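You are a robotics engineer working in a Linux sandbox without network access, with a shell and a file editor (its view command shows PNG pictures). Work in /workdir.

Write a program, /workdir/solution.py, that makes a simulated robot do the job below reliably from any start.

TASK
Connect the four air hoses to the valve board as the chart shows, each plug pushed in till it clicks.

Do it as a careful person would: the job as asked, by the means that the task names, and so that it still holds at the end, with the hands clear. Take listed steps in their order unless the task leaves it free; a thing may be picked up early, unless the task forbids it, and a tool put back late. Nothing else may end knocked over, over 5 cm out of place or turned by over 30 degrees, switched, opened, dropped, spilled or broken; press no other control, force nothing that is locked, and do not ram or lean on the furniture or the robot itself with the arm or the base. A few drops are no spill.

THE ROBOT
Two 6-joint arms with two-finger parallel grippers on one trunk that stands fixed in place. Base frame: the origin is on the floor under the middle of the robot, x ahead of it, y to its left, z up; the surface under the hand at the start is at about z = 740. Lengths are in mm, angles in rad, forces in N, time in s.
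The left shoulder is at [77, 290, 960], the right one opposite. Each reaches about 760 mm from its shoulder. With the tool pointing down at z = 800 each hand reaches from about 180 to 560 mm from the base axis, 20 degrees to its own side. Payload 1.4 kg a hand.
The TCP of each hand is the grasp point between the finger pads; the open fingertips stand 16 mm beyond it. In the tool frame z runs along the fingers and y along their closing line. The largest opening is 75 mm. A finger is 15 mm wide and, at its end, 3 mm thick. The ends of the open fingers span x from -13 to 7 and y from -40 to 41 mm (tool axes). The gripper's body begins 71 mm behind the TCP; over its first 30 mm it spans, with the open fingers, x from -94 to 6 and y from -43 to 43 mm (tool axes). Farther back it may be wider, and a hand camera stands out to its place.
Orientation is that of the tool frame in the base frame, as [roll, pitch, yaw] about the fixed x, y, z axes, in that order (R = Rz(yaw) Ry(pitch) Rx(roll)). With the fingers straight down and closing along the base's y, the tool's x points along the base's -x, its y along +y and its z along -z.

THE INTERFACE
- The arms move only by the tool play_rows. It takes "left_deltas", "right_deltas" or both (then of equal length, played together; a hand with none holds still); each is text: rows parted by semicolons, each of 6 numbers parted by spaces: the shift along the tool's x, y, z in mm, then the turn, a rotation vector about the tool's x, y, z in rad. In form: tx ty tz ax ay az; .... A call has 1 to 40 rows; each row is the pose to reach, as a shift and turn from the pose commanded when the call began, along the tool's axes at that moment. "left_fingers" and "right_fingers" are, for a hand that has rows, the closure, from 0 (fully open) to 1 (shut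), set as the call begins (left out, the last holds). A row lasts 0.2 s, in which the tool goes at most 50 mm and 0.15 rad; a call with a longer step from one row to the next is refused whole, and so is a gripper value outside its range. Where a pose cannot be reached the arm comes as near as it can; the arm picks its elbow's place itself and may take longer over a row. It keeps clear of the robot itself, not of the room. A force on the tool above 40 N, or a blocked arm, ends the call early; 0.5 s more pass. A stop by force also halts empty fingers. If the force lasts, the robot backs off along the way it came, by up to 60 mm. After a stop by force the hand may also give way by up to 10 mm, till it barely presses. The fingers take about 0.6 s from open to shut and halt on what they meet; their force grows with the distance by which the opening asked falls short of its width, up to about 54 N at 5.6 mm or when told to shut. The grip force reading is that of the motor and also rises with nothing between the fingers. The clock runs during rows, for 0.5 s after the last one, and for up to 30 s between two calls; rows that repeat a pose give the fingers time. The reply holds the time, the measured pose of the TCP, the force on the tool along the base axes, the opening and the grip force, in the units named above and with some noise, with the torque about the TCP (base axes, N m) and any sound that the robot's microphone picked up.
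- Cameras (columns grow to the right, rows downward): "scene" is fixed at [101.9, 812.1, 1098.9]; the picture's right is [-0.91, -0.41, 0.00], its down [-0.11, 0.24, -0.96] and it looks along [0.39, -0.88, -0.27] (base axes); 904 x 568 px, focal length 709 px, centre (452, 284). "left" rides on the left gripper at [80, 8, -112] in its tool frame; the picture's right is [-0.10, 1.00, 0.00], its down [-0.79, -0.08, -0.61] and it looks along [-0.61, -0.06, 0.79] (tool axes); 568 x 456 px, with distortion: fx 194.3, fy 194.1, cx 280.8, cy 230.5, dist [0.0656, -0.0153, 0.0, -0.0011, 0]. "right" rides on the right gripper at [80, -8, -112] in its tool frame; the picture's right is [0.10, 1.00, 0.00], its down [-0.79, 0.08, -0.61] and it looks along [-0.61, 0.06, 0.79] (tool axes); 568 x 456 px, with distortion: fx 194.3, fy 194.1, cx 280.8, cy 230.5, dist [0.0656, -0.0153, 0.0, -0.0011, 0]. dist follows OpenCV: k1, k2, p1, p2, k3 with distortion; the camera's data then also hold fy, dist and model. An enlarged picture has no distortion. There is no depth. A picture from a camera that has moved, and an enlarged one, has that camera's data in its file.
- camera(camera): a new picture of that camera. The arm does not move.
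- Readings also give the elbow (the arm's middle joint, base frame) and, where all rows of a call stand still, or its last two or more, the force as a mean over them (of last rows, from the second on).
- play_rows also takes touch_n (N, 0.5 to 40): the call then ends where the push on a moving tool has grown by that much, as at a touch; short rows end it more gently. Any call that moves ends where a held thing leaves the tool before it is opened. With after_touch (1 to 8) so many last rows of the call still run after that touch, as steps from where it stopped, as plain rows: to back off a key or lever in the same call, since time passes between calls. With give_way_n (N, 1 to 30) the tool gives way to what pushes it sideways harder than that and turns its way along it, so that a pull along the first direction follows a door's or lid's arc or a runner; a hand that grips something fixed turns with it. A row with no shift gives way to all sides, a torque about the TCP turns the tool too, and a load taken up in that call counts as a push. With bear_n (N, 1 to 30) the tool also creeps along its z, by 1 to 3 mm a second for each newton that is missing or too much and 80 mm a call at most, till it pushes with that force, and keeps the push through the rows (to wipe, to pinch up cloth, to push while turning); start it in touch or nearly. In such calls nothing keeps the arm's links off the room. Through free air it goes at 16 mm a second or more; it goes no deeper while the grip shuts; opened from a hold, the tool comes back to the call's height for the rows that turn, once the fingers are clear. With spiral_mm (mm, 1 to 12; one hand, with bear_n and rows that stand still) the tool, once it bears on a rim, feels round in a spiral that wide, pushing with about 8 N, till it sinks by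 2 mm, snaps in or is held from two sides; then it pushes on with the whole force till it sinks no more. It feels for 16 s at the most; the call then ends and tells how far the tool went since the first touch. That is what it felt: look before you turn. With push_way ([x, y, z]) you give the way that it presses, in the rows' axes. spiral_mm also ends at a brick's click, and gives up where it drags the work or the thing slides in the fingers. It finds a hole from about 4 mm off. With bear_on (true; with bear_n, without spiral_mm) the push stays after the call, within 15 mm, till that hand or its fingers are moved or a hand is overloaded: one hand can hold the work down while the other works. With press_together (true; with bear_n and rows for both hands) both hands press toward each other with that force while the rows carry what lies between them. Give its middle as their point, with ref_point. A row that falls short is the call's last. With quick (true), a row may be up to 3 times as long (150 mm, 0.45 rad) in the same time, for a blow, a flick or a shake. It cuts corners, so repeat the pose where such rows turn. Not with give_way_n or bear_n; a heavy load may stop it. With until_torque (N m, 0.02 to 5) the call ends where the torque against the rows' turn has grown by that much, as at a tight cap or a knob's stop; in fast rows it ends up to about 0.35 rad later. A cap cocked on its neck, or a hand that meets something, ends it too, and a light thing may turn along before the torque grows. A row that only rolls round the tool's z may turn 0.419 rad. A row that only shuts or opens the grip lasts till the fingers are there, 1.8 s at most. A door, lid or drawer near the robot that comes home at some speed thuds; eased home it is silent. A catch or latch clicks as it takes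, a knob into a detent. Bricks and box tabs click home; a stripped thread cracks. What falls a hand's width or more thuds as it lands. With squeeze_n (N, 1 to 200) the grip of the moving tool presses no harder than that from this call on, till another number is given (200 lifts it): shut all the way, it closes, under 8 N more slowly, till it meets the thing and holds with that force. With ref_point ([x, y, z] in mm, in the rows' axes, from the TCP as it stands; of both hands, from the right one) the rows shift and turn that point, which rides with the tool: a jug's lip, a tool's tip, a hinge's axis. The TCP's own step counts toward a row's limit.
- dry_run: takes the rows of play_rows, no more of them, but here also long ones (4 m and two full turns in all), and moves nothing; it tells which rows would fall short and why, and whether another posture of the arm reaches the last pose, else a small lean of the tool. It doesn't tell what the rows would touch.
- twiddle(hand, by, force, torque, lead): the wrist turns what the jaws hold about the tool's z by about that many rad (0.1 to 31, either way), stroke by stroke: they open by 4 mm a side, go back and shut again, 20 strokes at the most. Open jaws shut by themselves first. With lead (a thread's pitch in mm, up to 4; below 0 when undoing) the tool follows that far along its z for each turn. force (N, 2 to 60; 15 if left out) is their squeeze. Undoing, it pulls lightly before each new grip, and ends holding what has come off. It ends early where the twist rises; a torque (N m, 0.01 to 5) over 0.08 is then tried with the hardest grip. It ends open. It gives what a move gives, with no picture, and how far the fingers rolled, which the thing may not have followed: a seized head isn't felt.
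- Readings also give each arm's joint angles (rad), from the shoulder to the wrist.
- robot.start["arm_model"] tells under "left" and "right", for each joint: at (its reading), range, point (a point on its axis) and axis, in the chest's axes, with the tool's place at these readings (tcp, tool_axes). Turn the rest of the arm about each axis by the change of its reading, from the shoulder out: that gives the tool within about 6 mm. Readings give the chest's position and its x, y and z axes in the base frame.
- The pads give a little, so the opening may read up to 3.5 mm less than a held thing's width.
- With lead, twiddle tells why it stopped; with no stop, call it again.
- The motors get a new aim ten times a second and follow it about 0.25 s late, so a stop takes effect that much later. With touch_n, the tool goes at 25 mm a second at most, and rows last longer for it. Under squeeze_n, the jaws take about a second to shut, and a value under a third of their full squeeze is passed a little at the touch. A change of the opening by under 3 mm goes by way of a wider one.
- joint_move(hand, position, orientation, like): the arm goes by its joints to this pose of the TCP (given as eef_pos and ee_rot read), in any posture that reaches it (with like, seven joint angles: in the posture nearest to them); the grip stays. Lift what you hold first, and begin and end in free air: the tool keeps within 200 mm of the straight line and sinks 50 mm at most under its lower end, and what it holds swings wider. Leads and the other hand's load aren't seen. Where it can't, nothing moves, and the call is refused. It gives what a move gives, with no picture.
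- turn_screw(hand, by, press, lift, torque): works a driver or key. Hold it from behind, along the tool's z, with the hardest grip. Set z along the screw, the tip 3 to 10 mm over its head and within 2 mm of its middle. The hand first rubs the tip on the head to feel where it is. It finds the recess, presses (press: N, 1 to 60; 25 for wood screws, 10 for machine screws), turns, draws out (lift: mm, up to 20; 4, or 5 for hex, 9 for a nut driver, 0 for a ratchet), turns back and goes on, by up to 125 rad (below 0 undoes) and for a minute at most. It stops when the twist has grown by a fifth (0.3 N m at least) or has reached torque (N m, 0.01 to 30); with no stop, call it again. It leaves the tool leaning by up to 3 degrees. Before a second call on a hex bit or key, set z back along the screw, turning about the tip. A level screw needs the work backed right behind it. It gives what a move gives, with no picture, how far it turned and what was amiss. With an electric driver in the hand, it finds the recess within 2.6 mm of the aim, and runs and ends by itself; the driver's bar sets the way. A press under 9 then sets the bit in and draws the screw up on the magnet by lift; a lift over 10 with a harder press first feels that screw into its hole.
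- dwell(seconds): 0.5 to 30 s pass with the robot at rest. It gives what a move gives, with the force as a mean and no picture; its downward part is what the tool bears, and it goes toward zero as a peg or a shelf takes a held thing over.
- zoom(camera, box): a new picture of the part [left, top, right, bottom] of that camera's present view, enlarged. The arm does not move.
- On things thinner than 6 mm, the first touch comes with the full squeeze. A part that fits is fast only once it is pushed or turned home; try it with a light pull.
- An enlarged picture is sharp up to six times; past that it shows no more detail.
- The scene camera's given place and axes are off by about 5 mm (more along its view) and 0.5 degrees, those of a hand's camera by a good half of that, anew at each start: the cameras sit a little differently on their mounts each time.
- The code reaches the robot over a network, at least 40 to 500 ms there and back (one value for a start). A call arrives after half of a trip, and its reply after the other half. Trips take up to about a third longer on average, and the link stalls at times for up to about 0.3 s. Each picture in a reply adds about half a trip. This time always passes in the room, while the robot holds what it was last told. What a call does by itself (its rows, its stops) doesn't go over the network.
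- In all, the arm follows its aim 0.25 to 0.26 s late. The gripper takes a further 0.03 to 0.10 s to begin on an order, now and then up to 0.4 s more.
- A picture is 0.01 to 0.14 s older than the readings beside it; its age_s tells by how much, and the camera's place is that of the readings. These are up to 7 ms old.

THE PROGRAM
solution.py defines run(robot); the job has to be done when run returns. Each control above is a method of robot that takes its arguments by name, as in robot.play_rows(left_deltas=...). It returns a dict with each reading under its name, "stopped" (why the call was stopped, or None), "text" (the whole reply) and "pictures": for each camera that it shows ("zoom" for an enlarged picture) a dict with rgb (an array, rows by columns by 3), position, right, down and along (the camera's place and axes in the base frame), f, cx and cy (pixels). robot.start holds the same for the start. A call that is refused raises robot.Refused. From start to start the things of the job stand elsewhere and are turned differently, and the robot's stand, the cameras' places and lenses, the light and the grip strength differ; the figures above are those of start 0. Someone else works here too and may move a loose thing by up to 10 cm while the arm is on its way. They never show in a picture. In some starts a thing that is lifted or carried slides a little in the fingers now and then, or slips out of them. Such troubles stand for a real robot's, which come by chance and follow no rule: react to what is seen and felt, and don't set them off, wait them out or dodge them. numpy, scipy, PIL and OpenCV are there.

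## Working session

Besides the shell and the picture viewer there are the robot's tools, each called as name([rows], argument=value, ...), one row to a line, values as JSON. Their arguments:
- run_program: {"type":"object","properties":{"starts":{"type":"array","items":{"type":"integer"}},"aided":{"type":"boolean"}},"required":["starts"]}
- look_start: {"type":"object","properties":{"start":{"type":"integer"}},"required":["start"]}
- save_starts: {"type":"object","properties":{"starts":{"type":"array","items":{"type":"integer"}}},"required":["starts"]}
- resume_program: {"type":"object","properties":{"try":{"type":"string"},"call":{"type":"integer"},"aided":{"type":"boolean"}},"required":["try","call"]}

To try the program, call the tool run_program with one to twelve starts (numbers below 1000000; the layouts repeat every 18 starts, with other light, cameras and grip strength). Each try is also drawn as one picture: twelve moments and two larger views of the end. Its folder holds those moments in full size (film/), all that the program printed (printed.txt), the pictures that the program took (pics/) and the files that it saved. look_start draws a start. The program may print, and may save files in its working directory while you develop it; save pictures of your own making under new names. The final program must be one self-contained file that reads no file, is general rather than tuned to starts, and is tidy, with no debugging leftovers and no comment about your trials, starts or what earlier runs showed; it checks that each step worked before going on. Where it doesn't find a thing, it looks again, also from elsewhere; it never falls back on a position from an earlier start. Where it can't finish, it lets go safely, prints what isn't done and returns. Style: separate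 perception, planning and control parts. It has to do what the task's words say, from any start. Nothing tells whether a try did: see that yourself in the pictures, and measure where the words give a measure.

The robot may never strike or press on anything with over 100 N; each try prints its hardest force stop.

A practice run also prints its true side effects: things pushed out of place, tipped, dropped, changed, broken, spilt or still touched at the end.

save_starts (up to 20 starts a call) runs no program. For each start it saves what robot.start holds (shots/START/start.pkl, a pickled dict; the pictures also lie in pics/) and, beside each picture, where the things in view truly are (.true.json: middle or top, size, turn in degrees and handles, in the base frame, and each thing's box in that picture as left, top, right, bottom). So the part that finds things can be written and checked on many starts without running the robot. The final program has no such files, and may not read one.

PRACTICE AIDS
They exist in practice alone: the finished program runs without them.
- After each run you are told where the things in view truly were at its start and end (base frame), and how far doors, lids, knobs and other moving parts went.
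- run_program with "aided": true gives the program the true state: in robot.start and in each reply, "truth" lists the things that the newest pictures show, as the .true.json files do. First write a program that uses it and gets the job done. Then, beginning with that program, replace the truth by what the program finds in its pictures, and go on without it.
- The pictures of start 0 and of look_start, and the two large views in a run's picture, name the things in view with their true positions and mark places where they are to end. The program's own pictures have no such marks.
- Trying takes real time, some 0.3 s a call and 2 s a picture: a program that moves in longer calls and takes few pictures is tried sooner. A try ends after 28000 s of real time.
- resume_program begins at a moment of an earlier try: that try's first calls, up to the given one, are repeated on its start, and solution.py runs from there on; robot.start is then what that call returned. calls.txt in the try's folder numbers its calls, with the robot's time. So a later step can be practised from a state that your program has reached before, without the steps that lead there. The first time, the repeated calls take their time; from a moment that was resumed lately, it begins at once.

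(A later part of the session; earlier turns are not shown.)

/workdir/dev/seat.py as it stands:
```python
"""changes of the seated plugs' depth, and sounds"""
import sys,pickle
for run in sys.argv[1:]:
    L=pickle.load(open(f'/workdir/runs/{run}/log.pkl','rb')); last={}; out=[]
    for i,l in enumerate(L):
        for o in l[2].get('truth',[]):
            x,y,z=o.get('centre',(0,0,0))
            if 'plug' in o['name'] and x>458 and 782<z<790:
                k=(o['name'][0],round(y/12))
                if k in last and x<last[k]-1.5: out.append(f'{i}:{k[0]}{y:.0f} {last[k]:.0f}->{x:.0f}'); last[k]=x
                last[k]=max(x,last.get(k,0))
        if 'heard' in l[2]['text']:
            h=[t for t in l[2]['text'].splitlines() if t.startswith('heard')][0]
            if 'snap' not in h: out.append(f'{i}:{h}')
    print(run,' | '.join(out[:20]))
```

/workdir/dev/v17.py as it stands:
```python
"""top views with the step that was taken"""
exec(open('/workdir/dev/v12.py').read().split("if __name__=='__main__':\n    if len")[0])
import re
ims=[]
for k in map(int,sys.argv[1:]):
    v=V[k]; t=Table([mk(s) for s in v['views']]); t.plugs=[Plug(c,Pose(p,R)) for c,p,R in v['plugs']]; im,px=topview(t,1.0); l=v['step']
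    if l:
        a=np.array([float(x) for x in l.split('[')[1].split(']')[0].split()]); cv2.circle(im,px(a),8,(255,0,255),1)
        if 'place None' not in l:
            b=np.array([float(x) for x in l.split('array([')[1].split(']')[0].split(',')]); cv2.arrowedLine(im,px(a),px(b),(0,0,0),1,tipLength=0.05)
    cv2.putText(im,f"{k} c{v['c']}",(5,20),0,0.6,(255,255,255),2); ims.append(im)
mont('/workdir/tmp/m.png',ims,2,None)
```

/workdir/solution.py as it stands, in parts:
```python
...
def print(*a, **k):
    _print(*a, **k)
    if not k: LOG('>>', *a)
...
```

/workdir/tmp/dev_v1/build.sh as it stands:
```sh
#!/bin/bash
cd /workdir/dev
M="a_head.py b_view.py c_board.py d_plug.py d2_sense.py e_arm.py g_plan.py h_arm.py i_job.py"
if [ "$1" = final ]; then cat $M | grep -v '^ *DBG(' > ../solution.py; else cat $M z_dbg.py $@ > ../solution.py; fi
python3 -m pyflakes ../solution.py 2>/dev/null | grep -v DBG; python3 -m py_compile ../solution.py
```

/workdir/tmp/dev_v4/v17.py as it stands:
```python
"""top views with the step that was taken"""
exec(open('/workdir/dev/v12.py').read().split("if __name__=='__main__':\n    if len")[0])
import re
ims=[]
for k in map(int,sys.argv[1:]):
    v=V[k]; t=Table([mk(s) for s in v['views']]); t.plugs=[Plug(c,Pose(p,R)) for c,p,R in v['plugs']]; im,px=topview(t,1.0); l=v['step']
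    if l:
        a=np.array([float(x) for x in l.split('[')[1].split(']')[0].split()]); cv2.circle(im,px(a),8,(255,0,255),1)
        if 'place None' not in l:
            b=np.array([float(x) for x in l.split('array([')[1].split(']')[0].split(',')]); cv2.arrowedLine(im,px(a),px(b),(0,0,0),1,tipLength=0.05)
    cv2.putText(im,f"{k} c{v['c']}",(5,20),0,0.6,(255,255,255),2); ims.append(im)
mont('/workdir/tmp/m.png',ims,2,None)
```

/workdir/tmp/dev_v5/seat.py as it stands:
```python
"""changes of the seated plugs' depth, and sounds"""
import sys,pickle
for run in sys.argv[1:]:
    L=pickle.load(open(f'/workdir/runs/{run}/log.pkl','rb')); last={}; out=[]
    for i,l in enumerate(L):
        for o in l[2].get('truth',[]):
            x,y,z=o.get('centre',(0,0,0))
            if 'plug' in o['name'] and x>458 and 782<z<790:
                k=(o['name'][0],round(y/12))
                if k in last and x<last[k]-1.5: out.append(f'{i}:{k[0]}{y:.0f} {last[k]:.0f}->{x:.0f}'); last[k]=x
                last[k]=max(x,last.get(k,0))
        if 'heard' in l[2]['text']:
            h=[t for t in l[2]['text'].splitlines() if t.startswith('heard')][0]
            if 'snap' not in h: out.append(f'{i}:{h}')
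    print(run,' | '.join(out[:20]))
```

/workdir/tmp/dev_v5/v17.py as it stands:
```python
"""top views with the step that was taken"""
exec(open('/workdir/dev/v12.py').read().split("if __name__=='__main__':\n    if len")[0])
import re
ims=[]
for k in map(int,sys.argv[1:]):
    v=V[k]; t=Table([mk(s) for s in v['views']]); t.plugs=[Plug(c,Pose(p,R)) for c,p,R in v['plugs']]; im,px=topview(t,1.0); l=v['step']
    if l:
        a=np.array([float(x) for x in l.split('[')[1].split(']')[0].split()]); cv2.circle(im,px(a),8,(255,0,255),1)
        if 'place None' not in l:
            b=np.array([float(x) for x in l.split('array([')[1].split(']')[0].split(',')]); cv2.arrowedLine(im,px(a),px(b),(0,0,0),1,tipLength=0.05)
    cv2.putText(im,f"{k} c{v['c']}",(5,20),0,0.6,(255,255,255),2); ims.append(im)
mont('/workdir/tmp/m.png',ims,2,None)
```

```bash
cd /workdir/dev; python3 seat.py 027_start{96,69,56,58,65,68,70,62} | tr '\n' ';'; echo; python3 st.py ../runs/027_start69 ../runs/027_start68 ../runs/027_start62 | cut -c1-200; python3 st.py ../runs/027_start{96,56,58,65,70} | grep -E '==|!!|\{|rrr|\] $' | cut -c1-200
```

```text
027_start96 ;027_start69 ;027_start56 ;027_start58 ;027_start65 ;027_start68 ;027_start70 ;027_start62 ;
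== ../runs/027_start69
  50 l blue   P  -95.  113. >-100,205  c -8.0 [15 10 180 g26 c1.7] gap15.4 
  73 l blue   S -101.  168. >-109,218  c -6.7 [15 9 0 g15 c0.4] gap2.5 
  95 l green  P  -87.  315. >-87,275   c-14.0 [15 0 0 g26 c0.0] gap15.8 
 118 l yellow S -128.  168. >-138,204  c -0.9 [15 0 0 g15 c0.0] gap2.3 
 141 l blue   P -118.  261. >-120,310  c -9.0 [15 -10 0 g26 c2.2] gap15.0 
 164 r green  P  -71.  -53. >L1        c  0.5 [38 0 8 g29 c0.2] gap15.6 H.71 r snap P12.6
 199 l red    P -174.  158. >-190,255  c  8.1 [15 0 180 g26 c0.0] gap15.6 
 221 l blue   S -126.  215. >-128,265  c 12.4 [15 0 0 g15 c0.0] gap2.7 
 244 l blue   S -116.  186. >-153,194  c 13.1 [15 0 0 g15 c0.0] gap2.5 
 279 r yellow P -115.  -83. >-106,-160 c  1.2 [15 -10 0 g26 c0.4] gap14.6 
 314 r yellow P -111. -157. >-100,-230 c  3.0 [15 18 0 g26 c1.4] gap14.2 
 337 l blue   S -141.  151. >-179,150  c 13.7 [15 0 0 g15 c0.0] gap2.3 
 366 r green  P -148.  126. >2B        c 10.3 [38 8 8 g29 c2.3] gap15.8 H.53 H.52 rr snap P11.6
 407 l blue   P -131.  152. >-120,255  c -1.9 [15 0 180 g26 c0.0] gap15.6 
 430 l yellow P -162.  105. >-150,180  c -0.6 [15 0 180 g22 c1.5] gap15.6 
 459 l yellow P -154.  184. >-150,255  c -3.1 [15 0 180 g26 c0.0] gap15.6 
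 482 l blue   P -119.  236. >-110,310  c -0.9 [15 0 0 g26 c0.0] gap15.8 
 505 l blue   P -110.  292. >C2        c 14.3 [38 0 0 g26 c0.0] gap15.6 H.65 r snap P12.3
 537 l blue   S  -89.   14. >-31,52    c 19.0 [15 0 0 g15 c0.0] gap2.5 
 560 r blue   P -135.  -22. >1A        c 17.9 [33 0 -24 g36 c19.8] gap15.4 H.73 r snap P9.7
 596 l yellow P -155.  255. >-150,310  c -1.9 [15 0 180 g26 c0.0] gap15.6 
 619 l yellow P -154.  -27. >2A        c  3.5 [38 8 0 g26 c0.3] gap15.4 H.68 r snap P12.7
 655 r yellow P -161.  240. >L2        c  0.0 [38 8 0 g26 c0.3] gap15.4 H.76 r snap P12.4
 691 l red    P -193.  254. >-190,310  c -5.6 [15 0 0 g26 c0.0] gap15.8 
 713 l red    P -177.  -30. >1B        c  0.0 [38 0 0 g26 c0.0] gap15.6 H.71 r snap P12.2
 749 l red    P -189.  278. >C1        c  1.1 [33 -8 -16 g32 c1.4] gap15.0 H.73 rr snap P12.5
== ../runs/027_start68
  50 l red    P  -42.   66. >-60,155   c -8.7 [0 0 180 g26 c0.4] gap15.6 
  73 l red    P  -64.  156. >-60,255   c-11.2 [15 0 180 g26 c0.0] gap15.4 
  96 r green  P  -63. -125. >L1        c  0.5 [33 8 8 g29 c0.8] gap15.1 H.76 r snap P12.7
 144 r green  P  -97.  141. >2B        c  2.6 [38 16 0 g22 c2.6] gap13.5 H.70 r snap P12.9
 175 l yellow P -195.  229. >-190,255  c -6.2 [15 0 180 g26 c0.0] gap15.4 
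 197 l blue   P -112.   89. >-110,255  c -5.6 [15 0 180 g26 c0.0] gap15.4 
 219 l red    P  -64.  167. >-60,230   c -3.5 [15 0 180 g26 c0.0] gap15.4 
 242 l red    P  -65.  209. >-60,255   c -3.9 [15 0 180 g26 c0.0] gap15.4 
 265 l blue   P -111.  256. >-110,310  c -5.6 [15 0 0 g26 c0.0] gap15.6 
 288 r blue   S -104.   68. >-183,-23  c 13.8 [15 0 180 g15 c0.0] gap1.9 
 312 l blue   P -132.  209. >-130,255  c -3.5 [15 10 0 g26 c0.4] gap15.1 
 335 l red    P  -65.  229. >-60,255   c -3.0 [15 0 0 g26 c0.0] gap15.6 
 359 l blue   P -133.  253. >-130,310  c -3.2 [15 0 0 g26 c0.0] gap15.6 
 382 l red    S  -91.   25. >-53,32    c 13.7 [15 0 180 g15 c0.0] gap1.8 
 405 l blue   S  -98.    2. >-147,29   c 14.4 [15 0 0 g15 c0.0] gap1.6 
 428 l blue   P -129.  324. >-129,275  c -9.2 [15 0 0 g26 c0.0] gap15.8 
 450 l blue   P -136.  -21. >1A        c  3.3 [38 0 0 g26 c1.2] gap15.4 H.66 r snap P12.6
 483 l blue   P -130.  292. >C2        c  0.0 [38 0 0 g26 c0.0] gap15.4 H.65 rr snap P12.6
 517 l red    P  -59.  260. >-60,310   c -1.5 [15 0 0 g26 c0.0] gap15.6 
 539 l red    P  -64.  304. >C1        c 13.4 [38 0 -8 g29 c0.2] gap15.4 H.72 r snap P12.4
 572 r red    S -100.  -14. >-152,31   c 17.3 [15 0 180 g15 c0.0] gap1.9 
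 596 l red    P -147.   -1. >1B        c  0.3 [38 8 0 g26 c0.3] gap15.3 H.62 r snap P12.4
 630 l yellow P -195.  254. >-190,310  c -5.6 [15 0 0 g26 c0.0] gap15.6 
 652 l yellow P -166.  -33. >2A        c  3.5 [38 0 0 g26 c0.0] gap15.4 H.64 r snap P12.3
 687 r yellow P -191.  228. >L2        c  0.0 [38 0 0 g26 c0.0] gap15.4  {right hand out of reach, approached as far as the arm can: r} !!the yellow plug's way to L2 is barred.
 713 r yellow P -201.  223. >L2        c  1.4 [38 8 0 g26 c1.5] gap15.3 H.72 r snap P12.5
== ../runs/027_start62
  50 l blue   S -103.   70. >-139,183  c  2.6 [15 9 0 g15 c0.4] gap2.2 
  73 l green  P  -71. -116. >2B        c  3.5 [38 0 0 g26 c0.0] gap15.5 H.68 r snap P12.2
 109 r green  P -115.  196. >L1        c  0.0 [38 8 0 g26 c0.3] gap15.2 H.75 r snap P12.8
 146 l yellow P -181.  187. >-170,255  c -6.5 [15 0 180 g26 c0.0] gap15.5 
 168 l blue   P -139.  235. >-130,310  c -5.7 [15 0 0 g26 c0.0] gap15.8 
 191 l red    P -189.  118. >-190,180  c -4.0 [15 0 180 g26 c0.0] gap15.5 
 214 l red    P -193.  184. >-190,255  c -5.0 [15 10 180 g26 c0.4] gap15.2 
 237 l blue   P -112.  -29. >1A        c  0.3 [38 0 0 g26 c0.0] gap15.5 H.68 rr snap P12.6
 275 l blue   P -137.  328. >C2        c  0.0 [38 0 0 g26 c0.0] gap15.5 H.63 r snap P12.3
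 311 l yellow S -168.  243. >-149,276  c -3.7 [15 0 0 g15 c0.0] gap2.2 
 334 l yellow P -157.  -28. >2A        c  3.5 [38 8 0 g26 c0.3] gap15.5 H.70 r snap P12.4
 371 r yellow P -160.  238. >L2        c  0.0 [38 8 0 g26 c0.3] gap15.2 H.74 r snap P12.4
 408 l red    P -195.  255. >-190,310  c -4.8 [15 0 0 g26 c0.0] gap15.8 
 432 l red    P -183.  -32. >1B        c  6.3 [38 0 0 g22 c4.0] gap15.5 H.71 r snap P12.6
 467 l red    P -196.  276. >C1        c  0.8 [33 8 -8 g29 c0.8] gap15.5 H.70 r snap P12.7
== ../runs/027_start96
 485 l yellow P -132.  -30. >2A        c  3.5 [38 0 0 g26 c0.0] gap15.6 H.67 rrr snap P12.8
== ../runs/027_start56
 304 l yellow P -119.  -30. >2A        c  3.8 [38 0 0 g26 c0.0] gap15.6  !!the yellow plug slipped out. {stopped in row 1 (left hand): the held thing left the tool; }
== ../runs/027_start58
== ../runs/027_start65
 127 l green  P  -51.  129. >2B        c  0.0 [38 0 0 g26 c0.0] gap15.4 H.71 rrrrr snap P12.9
== ../runs/027_start70
  70 r blue   P  -68.  106. >-100,185  c -7.5 [15 -10 0 g26 c21.7] 
  74 l blue   S  -63.   20. >-91,98    c -5.8 [15 0 0 g15 c20.0] 
  78 r blue   S  -78. -129. >-116,-125 c 11.5 [15 0 0 g15 c0.0] gap2.0  !!the blue hose slipped out.
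```

View /workdir/runs/027_start69/film.png

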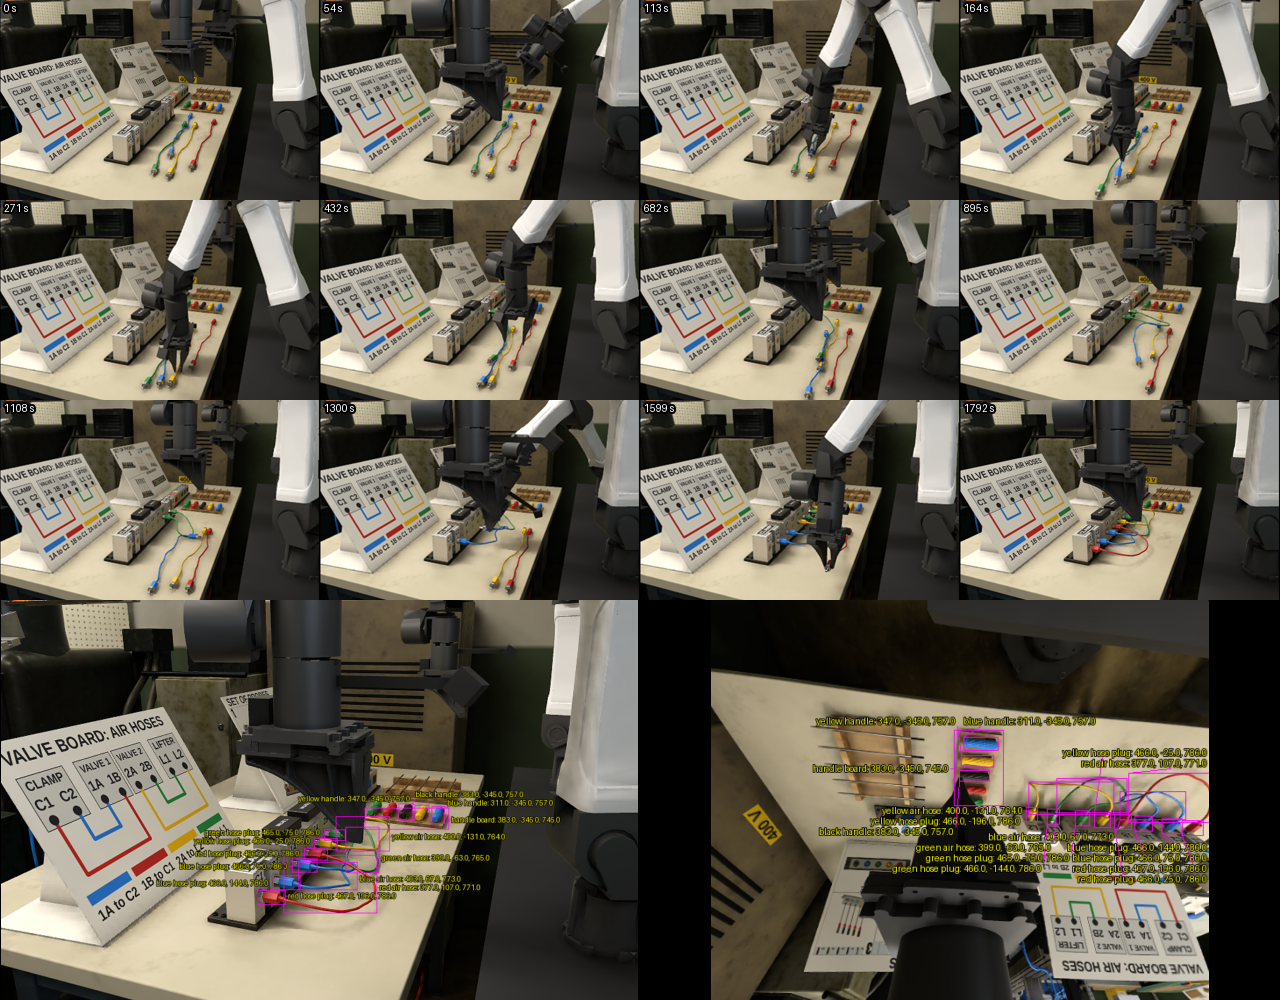

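```bash
cd /workdir/dev; python3 v9.py 027_start69 027_start68 027_start70; python3 v17.py 5 6 7 8 9 10 11 12 17 18 19
```

```text
{'027_start70': 48, '027_start68': 24, '027_start69': 0} 70
```

View /workdir/tmp/m.png

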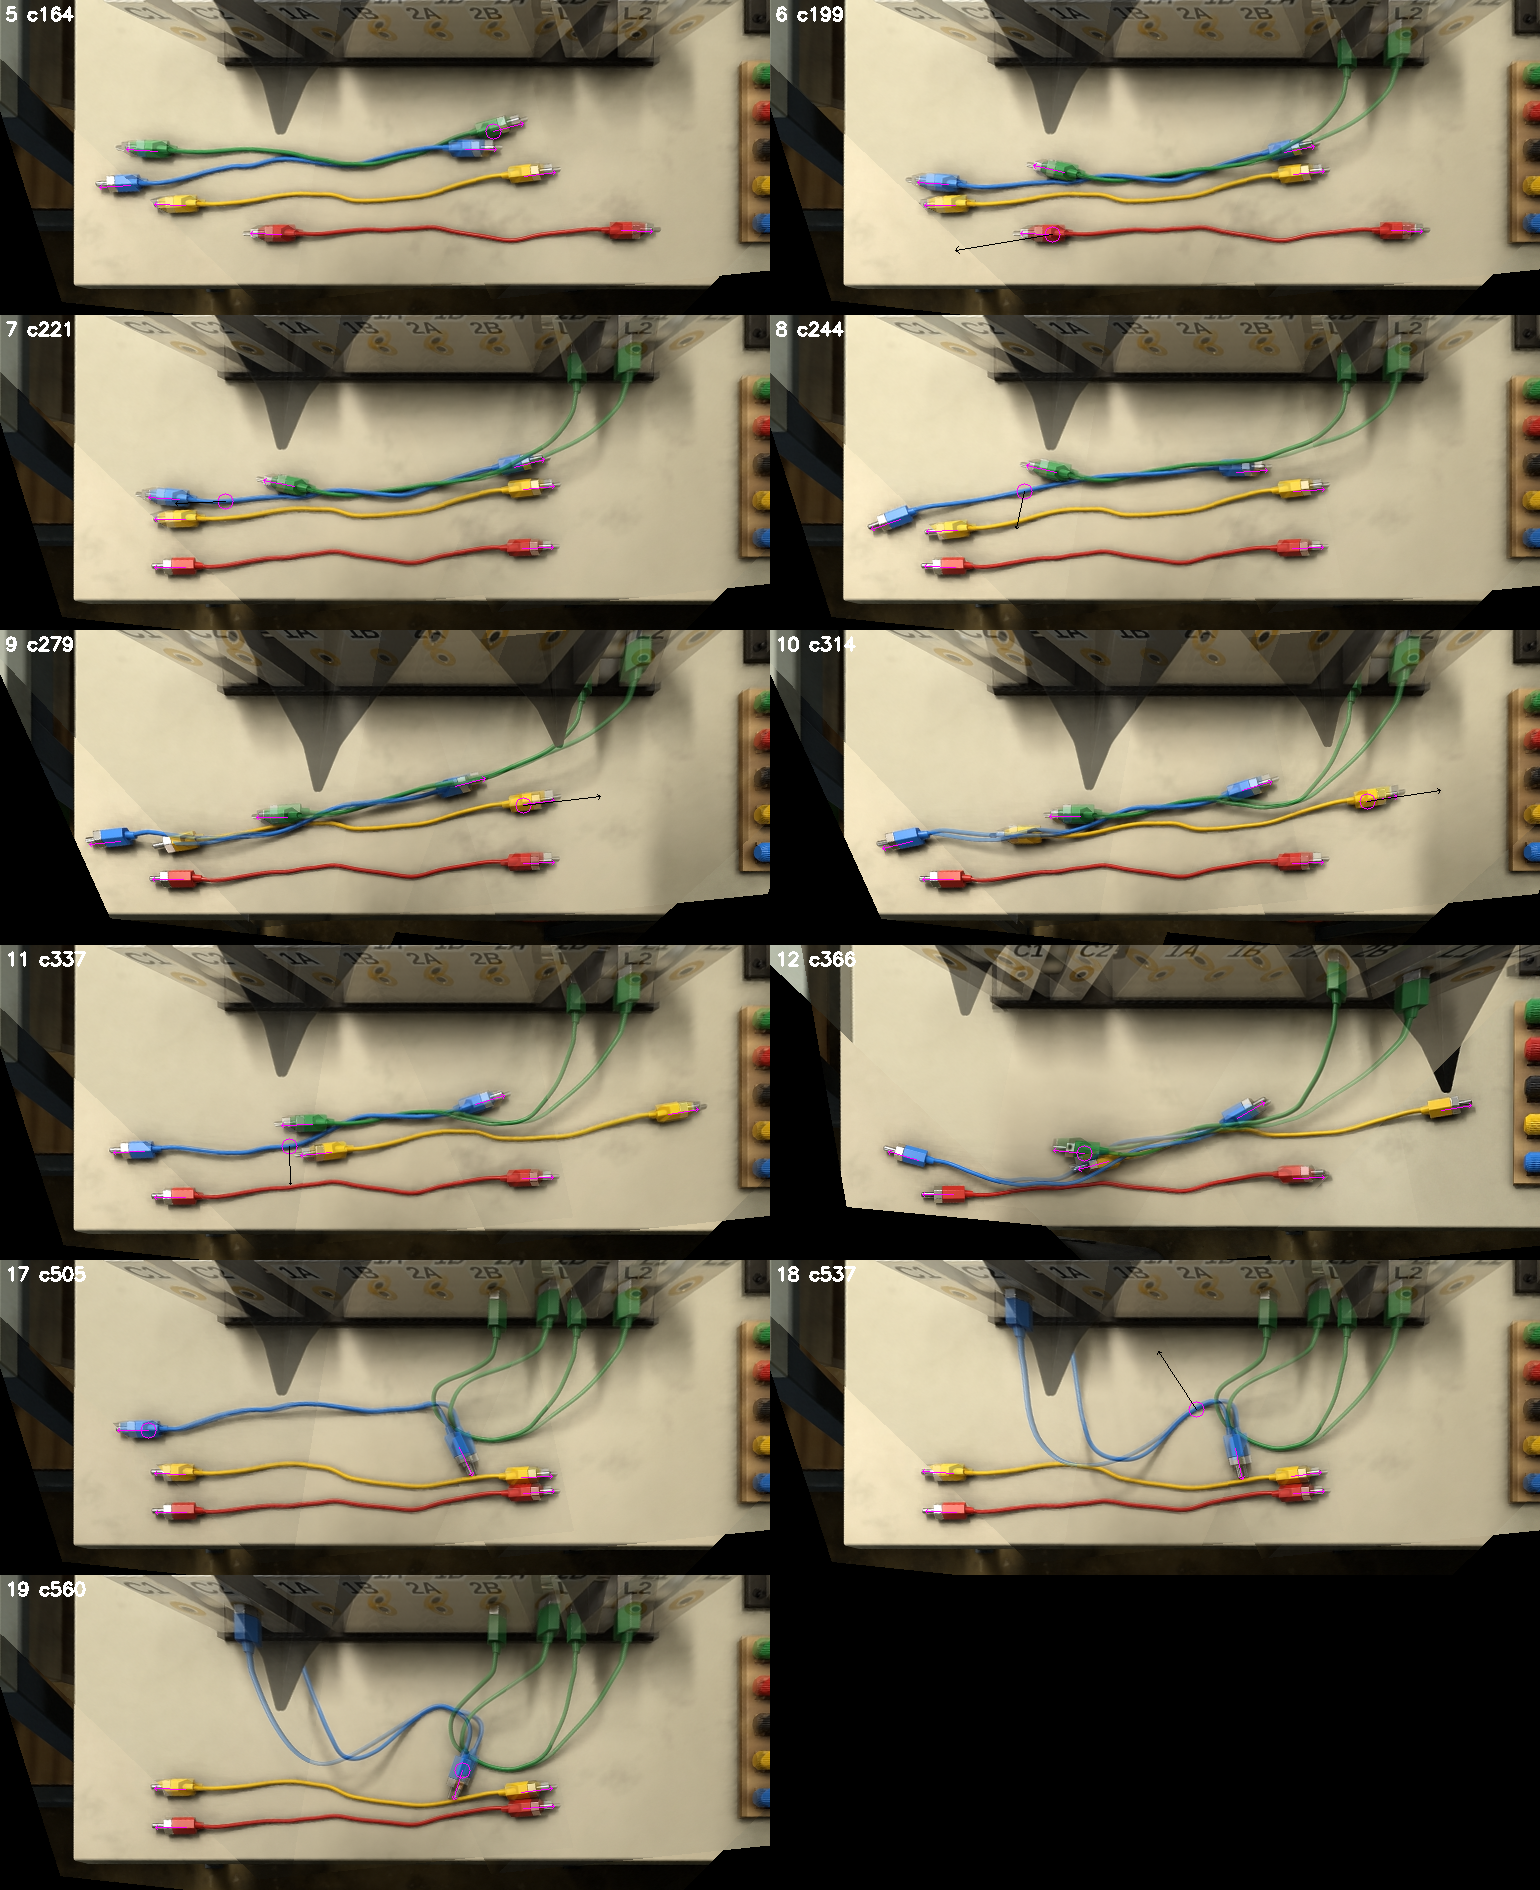

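```bash
cd /workdir/dev; cat build.sh; ./build.sh final; wc -l ../solution.py; for f in a_head b_view c_board d_plug d2_sense e_arm g_plan h_arm i_ins i_job; do awk -v f=$f 'length>120 && !/DBG/ {print f":"NR": "$0}' $f.py; done; python3 - <<'E'
import ast,re,collections
s=open('/workdir/solution.py').read(); t=ast.parse(s)
names=set()
for n in ast.walk(t):
    if isinstance(n,(ast.FunctionDef,ast.ClassDef)): names.add(n.name)
    if isinstance(n,ast.Name) and isinstance(n.ctx,ast.Store): names.add(n.id)
    if isinstance(n,ast.arg): names.add(n.arg)
    if isinstance(n,ast.Attribute) and isinstance(n.ctx,ast.Store): names.add(n.attr)
    if isinstance(n,ast.alias): names.add(n.asname or n.name)
print([n for n in names if len(re.findall(r'\b'+n+r'\b',s))<2])
for f in ast.walk(t):
    if isinstance(f,ast.FunctionDef):
        st={n.id for n in ast.walk(f) if isinstance(n,ast.Name) and isinstance(n.ctx,ast.Store)}|{a.arg for a in f.args.args}
        ld={n.id for n in ast.walk(f) if isinstance(n,ast.Name) and isinstance(n.ctx,ast.Load)}
        u=st-ld-{'_','self'}
        if u: print(f.name,u)
E
./build.sh
```

```text
#!/bin/bash
cd /workdir/dev
M="a_head.py b_view.py c_board.py d_plug.py d2_sense.py e_arm.py g_plan.py h_arm.py i_ins.py i_job.py"
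if [ "$1" = final ]; then cat $M | grep -v '^ *DBG(' > ../solution.py; else cat $M z_dbg.py $@ > ../solution.py; fi
python3 -m pyflakes ../solution.py 2>/dev/null | grep -v DBG; python3 -m py_compile ../solution.py
1992 ../solution.py
a_head:60: # The hand in the tool's frame.  A finger is a wedge: how far it reaches along -x, its thickness and its z, at both ends.
d_plug:107:     """Where a picture has the colour, and the slopes of that colour and of the brightness along its rows and columns."""
d_plug:126:         support = edge_support(sight.view, edge_layers(sight.colours, colour, max(blur * sight.scale, 0.6)), posed(steps))
d2_sense:36:         hidden = sight.colours.black | silhouette(sight.view, but.pose) if isinstance(but, Plug) else sight.colours.black
d2_sense:170:         self.stretches = fresh + [old for old in self.stretches if old.colour not in renewed or distance(old, seen) > 45]
d2_sense:219:         below = masks[:, row + int(1.3 * radius):row + int(4 * radius), max(column - int(radius), 0):column + int(radius) + 1]
g_plan:54:     fingers = [np.c_[x, side * (gap / 2 + thickness), z] for x in np.linspace(front, FINGER_TIP[0], 3) for side in (-1, 1)]
g_plan:321:         drawbacks = (np.sqrt(clutter / 4) + np.clip(40 - table.loop_room(places.p), 0, 30) / 5 + np.linalg.norm(shift, axis=1) / 120 +
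g_plan:347:         x, y = np.array(list(itertools.product(np.arange(-190.0, -59.0, 10.0), np.arange(goal, start[1] + 20, -25.0)))).T
g_plan:419:         hoses = [Hose(colour, [plug for plug in plugs if plug.colour == colour], table.line(colour)) for colour in COLOURS]
i_job:112:         table.add_close_look(sight, step.part, seen, [colour for colour in COLOURS if not self.planner.seated_ports(colour)])
i_job:134:         held = Pose(arm.tool.inverse()(part.pose.p) * [1, 0, 1], grip.straightened().tool.R.T @ turn([-grip.roll, 0, 0]))
['__call__', 'least_squares', '__getitem__']
locate_port {'rows'}
chart_dots {'count', 'view'}
ring {'place'}
```

```bash
cd /workdir/dev; sed -n '120,$p' a_head.py; cat b_view.py c_board.py
```

```text
    @property
    def heading(self):
        return np.arctan2(self.R[..., 1, 0], self.R[..., 0, 0])

    def levelled(self):
        return flat_pose(*self.p, self.heading)


def stack(poses):
    return Pose(np.array([pose.p for pose in poses]), np.array([pose.R for pose in poses]))


def flat_pose(x, y, z, heading):
    return Pose(np.array([x, y, z], float), turn([0, 0, heading]))


def port_point(port):
    return np.array([0.0, PORT_Y[port], PORT_Z])


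def plug_at_port(port, depth):
    """A plug in line with a port, its pin's tip `depth` beyond the mouth."""
    return flat_pose(depth - PIN_END, PORT_Y[port], PORT_Z, 0)


def tool_pose(point, heading, lean):
    """Fingers down with the camera behind them, their tips swung forward, towards `heading`, by `lean`."""
    return Pose(np.array(point, float), turn([0, 0, heading]) @ turn([0, np.pi - lean, 0]))


# ======================================================================================================
# Perception: pictures
# ======================================================================================================
@dataclass
class View:
    """A picture without distortion and the pose of its camera (x right, y down, z ahead)."""
    rgb: np.ndarray
    camera: Pose
    f: float
    centre: np.ndarray

    def seen_from(self, camera):
        return View(self.rgb, camera, self.f, self.centre)

    def pixels(self, points):
        local = (np.asarray(points, float) - self.camera.p) @ self.camera.R
        depth = np.where(local[..., 2:] > 1.0, local[..., 2:], 1e-3)
        return local[..., :2] / depth * self.f + self.centre

    def rays(self, pixels):
        flat = (np.asarray(pixels, float) - self.centre) / self.f
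        return np.concatenate([flat, np.ones_like(flat[..., :1])], -1) @ self.camera.R.T

    def on_plane(self, pixels, axis, level):
        rays = self.rays(pixels)
        return self.camera.p + rays * ((level - self.camera.p[axis]) / rays[..., axis:axis + 1])

    def shows(self, pixels, margin=1.0):
        size = np.array(self.rgb.shape[1::-1]) - 1
        return ((pixels >= margin) & (pixels <= size - margin)).all(-1)


def sample(image, pixels, outside=0.0):
    pixels = np.clip(pixels, -1e4, 1e4).astype(np.float32)
    return cv2.remap(image, pixels[..., 0], pixels[..., 1], cv2.INTER_LINEAR, borderValue=(outside,) * 4)


def goldness(rgb):
    rgb = rgb.astype(np.float32)
    return (0.5 * (rgb[..., 0] + rgb[..., 1]) - rgb[..., 2]) / (rgb.sum(-1) + 30)


def brightness(rgb):
    return np.log(rgb.astype(np.float32).mean(-1) + 20)


def peak_offset(before, at, after):
    """Where, between three samples, the parabola through them has its top."""
    bend = np.minimum(before - 2 * at + after, -1e-9)
    return np.clip(0.5 * (before - after) / bend, -1, 1)


def fit(residuals, start, prior_mean, prior_weight, steps, scale=1.5, rounds=8):
    """Robust Gauss-Newton with a Gaussian prior; `residuals` are in standard deviations.

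    Returns the solution, its information matrix and its residuals.
    """
    x = np.array(start, float)
    for _ in range(rounds):
        r = residuals(x)
        jacobian = np.stack([(residuals(x + step) - r) / step.sum() for step in np.diag(steps)], 1)
        weighted = jacobian.T / (1 + (r / scale) ** 2)
        information = weighted @ jacobian + prior_weight
        change = -np.linalg.solve(information, weighted @ r + prior_weight @ (x - prior_mean))
        x += change
        if np.all(np.abs(change) < steps):
            break
    return x, information, residuals(x)


def prior(*sigmas):
    return np.diag(1 / np.square(np.hstack(sigmas)))


POSE_STEPS = np.array([1e-2, 1e-2, 1e-2, 1e-4, 1e-4, 1e-4])


# ======================================================================================================
# Perception: the camera's pose from the board
# ======================================================================================================
@dataclass
class Mark:
    """A flat pattern on the board's face."""
    port: int
    ring: bool
    point: np.ndarray
    pattern: np.ndarray


MARK_SCALE = 2.5


def draw_mark(width, height, paint):
    fine = 8
    canvas = np.zeros((int(height * MARK_SCALE) * fine, int(width * MARK_SCALE) * fine), np.uint8)
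    scale = MARK_SCALE * fine

    def place(points):
        return np.rint(np.array(points) * [scale, -scale] + (np.array(canvas.shape[::-1]) - 1) / 2).astype(np.int32)

    paint(canvas, place, scale)
    small = cv2.resize(canvas, None, fx=1 / fine, fy=1 / fine, interpolation=cv2.INTER_AREA)
    return cv2.GaussianBlur(small.astype(np.float32) / 255, (0, 0), 0.9)


def board_marks():
    def ring(canvas, place, scale):
        across, up = np.meshgrid(*(np.arange(n) - (n - 1) / 2 for n in canvas.shape[::-1]))
        radius = np.hypot(across, up) / scale
        canvas[(radius > RING_RADII[0]) & (radius < RING_RADII[1])] = 255

    def label(port):
        def paint(canvas, place, scale):
            *lefts, base, size = LETTERING[port]
            canvas[:] = 255
            for sign, left in zip(PORT_NAMES[port], lefts):
                lines = [place(np.array(line) * size + [left, base - LABEL_RISE]) for line in STROKES[sign]]
                cv2.polylines(canvas, lines, False, 0, int(2.4 * size * scale))
        return paint

    marks = []
    for port, y in enumerate(PORT_Y):
        marks.append(Mark(port, True, np.array([0, y, PORT_Z]), draw_mark(25, 25, ring)))
        marks.append(Mark(port, False, np.array([LABEL_FRONT, y, PORT_Z + LABEL_RISE]), draw_mark(28, 17, label(port))))
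    return marks


MARKS = board_marks()


def face_grid(point, shape, margin):
    """Points of the board's face around `point`, as a picture of `shape` with `margin` more pixels all round."""
    down, across = (np.arange(-margin, n + margin) - (n - 1) / 2 for n in shape)
    y, z = np.meshgrid(point[1] - across / MARK_SCALE, point[2] - down / MARK_SCALE)
    return np.stack([np.full_like(y, point[0]), y, z], -1)


def mark_scores(view, layers, mark, reach):
    """How well the mark matches when shifted over the face by up to `reach`; None if it is out of the picture."""
    margin = int(reach * MARK_SCALE)
    pixels = view.pixels(face_grid(mark.point, mark.pattern.shape, margin))
    shown = view.shows(pixels)
    if not (shown[margin:-margin, margin:-margin].all() if reach < 6 else shown.mean() > 0.3):
        return None
    layer = layers[mark.ring]
    patch = sample(layer, pixels, float(layer.mean()))
    patch += np.resize(np.float32([0.004, -0.004, 0.0]), patch.shape)
    return cv2.matchTemplate(patch, mark.pattern, cv2.TM_CCOEFF_NORMED)


def best_shift(scores):
    """The best score and its shift on the face, as a vector of the board's frame."""
    row, column = np.unravel_index(scores[1:-1, 1:-1].argmax(), np.array(scores.shape) - 2)
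    around = scores[row:row + 3, column:column + 3]
    middle = (scores.shape[0] - 3) / 2
    shift = np.array([0, middle - column - peak_offset(*around[1]), middle - row - peak_offset(*around[:, 1])])
    return (around[1, 1] if around[1, 1] >= around.max() else 0.0), shift / MARK_SCALE


def match_marks(view, layers, marks, reach, least):
    found = []
    for mark in marks:
        scores = mark_scores(view, layers, mark, reach)
        if scores is not None:
            score, shift = best_shift(scores)
            if score > least:
                found.append((mark, view.pixels(mark.point + shift)))
    return found


def match_edges(view, light, reach):
    """Points of the dark plate's foot and of the blocks' feet, with the pixels where these edges are seen."""
    along = np.arange(-206.0, 207.0, 8.0)
    on_block = [y for y in along if any(low + 5 < y < high - 5 for low, high in BLOCK_SPANS)]
    points = np.array([(PLATE_FRONT, y, -0.5) for y in along] + [(0.0, y, PLATE_TOP) for y in on_block])
    sign = np.r_[-np.ones(len(along)), np.ones(len(on_block))]
    rise = np.arange(-reach - 1, reach + 1.01, 0.25)
    pixels = view.pixels(points[:, None] + rise[:, None] * [0, 0, 1])
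    profile = ndimage.gaussian_filter1d(np.exp(sample(light, pixels)), 1.5, axis=1)
    slope = (profile[:, 2:] - profile[:, :-2]) * sign[:, None]
    rows, top = np.arange(len(points)), slope[:, 1:-1].argmax(1) + 1
    bright, dark = (profile[rows, np.clip(top + 1 + side * 6 * sign.astype(int), 0, len(rise) - 1)] for side in (1, -1))
    good = view.shows(pixels).all(1) & (bright > 1.5 * dark) & (top > 2) & (top < len(rise) - 5)
    seen = rise[top + 1] + 0.25 * peak_offset(slope[rows, top - 1], slope[rows, top], slope[rows, top + 1])
    return points[good], view.pixels(points + seen[:, None] * [0, 0, 1])[good]


def solve_camera(view, guess, spread, found, edges=None):
    """The camera pose that explains the matches best, held loosely to `guess`."""
    points, pixels = np.array([mark.point for mark, _ in found]), np.array([pixel for _, pixel in found])
    noise = 0.15 + 0.1 * view.f / np.linalg.norm(points - view.camera.p, axis=1, keepdims=True)

    def residuals(step):
        trial = view.seen_from(guess.changed(step))
        errors = ((trial.pixels(points) - pixels) / noise).ravel()
        if edges is None or not len(edges[0]):
            return errors
        rays = trial.rays(edges[1])
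        height = trial.camera.p[2] + rays[:, 2] * (edges[0][:, 0] - trial.camera.p[0]) / rays[:, 0]
        return np.r_[errors, (height - edges[0][:, 2]) / 0.6]

    weight = prior([spread[0]] * 3, [spread[1]] * 3)
    step = fit(residuals, guess.step_to(view.camera), np.zeros(6), weight, POSE_STEPS, 12.0, 4)[0]
    step, information, errors = fit(residuals, step, np.zeros(6), weight, POSE_STEPS)
    agree = np.abs(errors[:2 * len(found)]).reshape(-1, 2).max(1) < 4
    return view.seen_from(guess.changed(step)), information - weight, [f for f, ok in zip(found, agree) if ok]


@dataclass
class Fix:
    """A view whose camera was placed by the board's marks."""
    view: View
    information: np.ndarray
    marks: list


def track_board(view, spread=(8.0, 0.04), plugged=(), reach=24.0):
    """Correct a view's camera pose, which is good to about `spread`, by the board; None if too little shows."""
    layers = {True: goldness(view.rgb), False: brightness(view.rgb)}
    marks = [mark for mark in MARKS if not (mark.ring and mark.port in plugged)]
    guess = view.camera
    maps = [scores for scores in (mark_scores(view, layers, mark, reach) for mark in marks) if scores is not None]
    if len(maps) < 3:
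        return None
    votes = sum(cv2.blur(cv2.dilate(np.clip(scores - 0.45, 0, 1), np.ones((9, 9))), (7, 7)) for scores in maps)
    view = view.seen_from(guess.moved(-best_shift(votes)[1]))
    for window, least, with_edges in ((5.5, 0.68, False), (4.0, 0.68, True), (2.0, 0.75, True)):
        found = match_marks(view, layers, marks, window, least)
        if len(found) < 3:
            return None
        edges = match_edges(view, layers[False], window) if with_edges else None
        view, information, found = solve_camera(view, guess, spread, found, edges)
    ports = {mark.port for mark, _ in found}
    if len(found) < 3 or len(ports) < 2 or sum(not mark.ring for mark, _ in found) < 2:
        return None
    return Fix(view, information, found)


def ring_pixels(rgb):
    """The middles of all golden rings in a picture."""
    gold = cv2.GaussianBlur(goldness(rgb), (0, 0), 0.7)
    middles = []
    for level in np.arange(0.06, 0.26, 0.02):
        outlines, tree = cv2.findContours((gold > level).astype(np.uint8), cv2.RETR_CCOMP, cv2.CHAIN_APPROX_NONE)
        for outline, (_, _, child, parent) in zip(outlines, [] if tree is None else tree[0]):
            if parent >= 0 or child < 0 or len(outline) < 24:
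                continue
            middle, (short, long), _ = cv2.fitEllipse(outline)
            oval = abs(cv2.contourArea(outline) / (np.pi * short * long / 4 + 1e-9) - 1) < 0.06 and short > 0.4 * long
            if oval and all(np.hypot(*np.subtract(middle, other)) > 6 for other in middles):
                middles.append(middle)
    return np.array(middles).reshape(-1, 2)


def find_board(view):
    """Place a camera by the board from nothing but its height over the table and its rough tilt."""
    pixels = ring_pixels(view.rgb)
    pixels = pixels[view.rays(pixels)[:, 2] < -0.05]
    spots = view.on_plane(pixels, 2, PORT_Z) @ [1, 1j, 0]
    guesses = []
    for (i, j), (a, b) in itertools.product(itertools.permutations(range(len(spots)), 2),
                                            itertools.combinations(range(len(PORT_Y)), 2)):
        scale = (spots[i] - spots[j]) / (1j * (PORT_Y[a] - PORT_Y[b]))
        if b - a < 3 or not 0.65 < abs(scale) < 1.6 or abs(np.angle(scale)) > 1.0:
            continue
        origin = spots[i] - scale * 1j * PORT_Y[a]
        gaps = np.abs((origin + scale * 1j * PORT_Y)[:, None] - spots) / abs(scale)
        hits = gaps.min(1) < 10
        if hits.sum() >= 4:
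            guesses.append((gaps.min(1)[hits].mean() / 10 - hits.sum(), origin, scale, hits, gaps.argmin(1)))
    for _, origin, scale, hits, nearest in sorted(guesses, key=lambda guess: guess[0])[:6]:
        camera = flat_pose(origin.real, origin.imag, 0, np.angle(scale)).inverse() @ view.camera
        found = [(MARKS[2 * port], pixels[nearest[port]]) for port in np.flatnonzero(hits)]
        rough = solve_camera(view.seen_from(camera), camera, (40.0, 0.05), found)[0]
        fix = track_board(rough, (20.0, 0.08), reach=8.0)
        if fix is not None and len(fix.marks) >= 9:
            return fix
    return None
```

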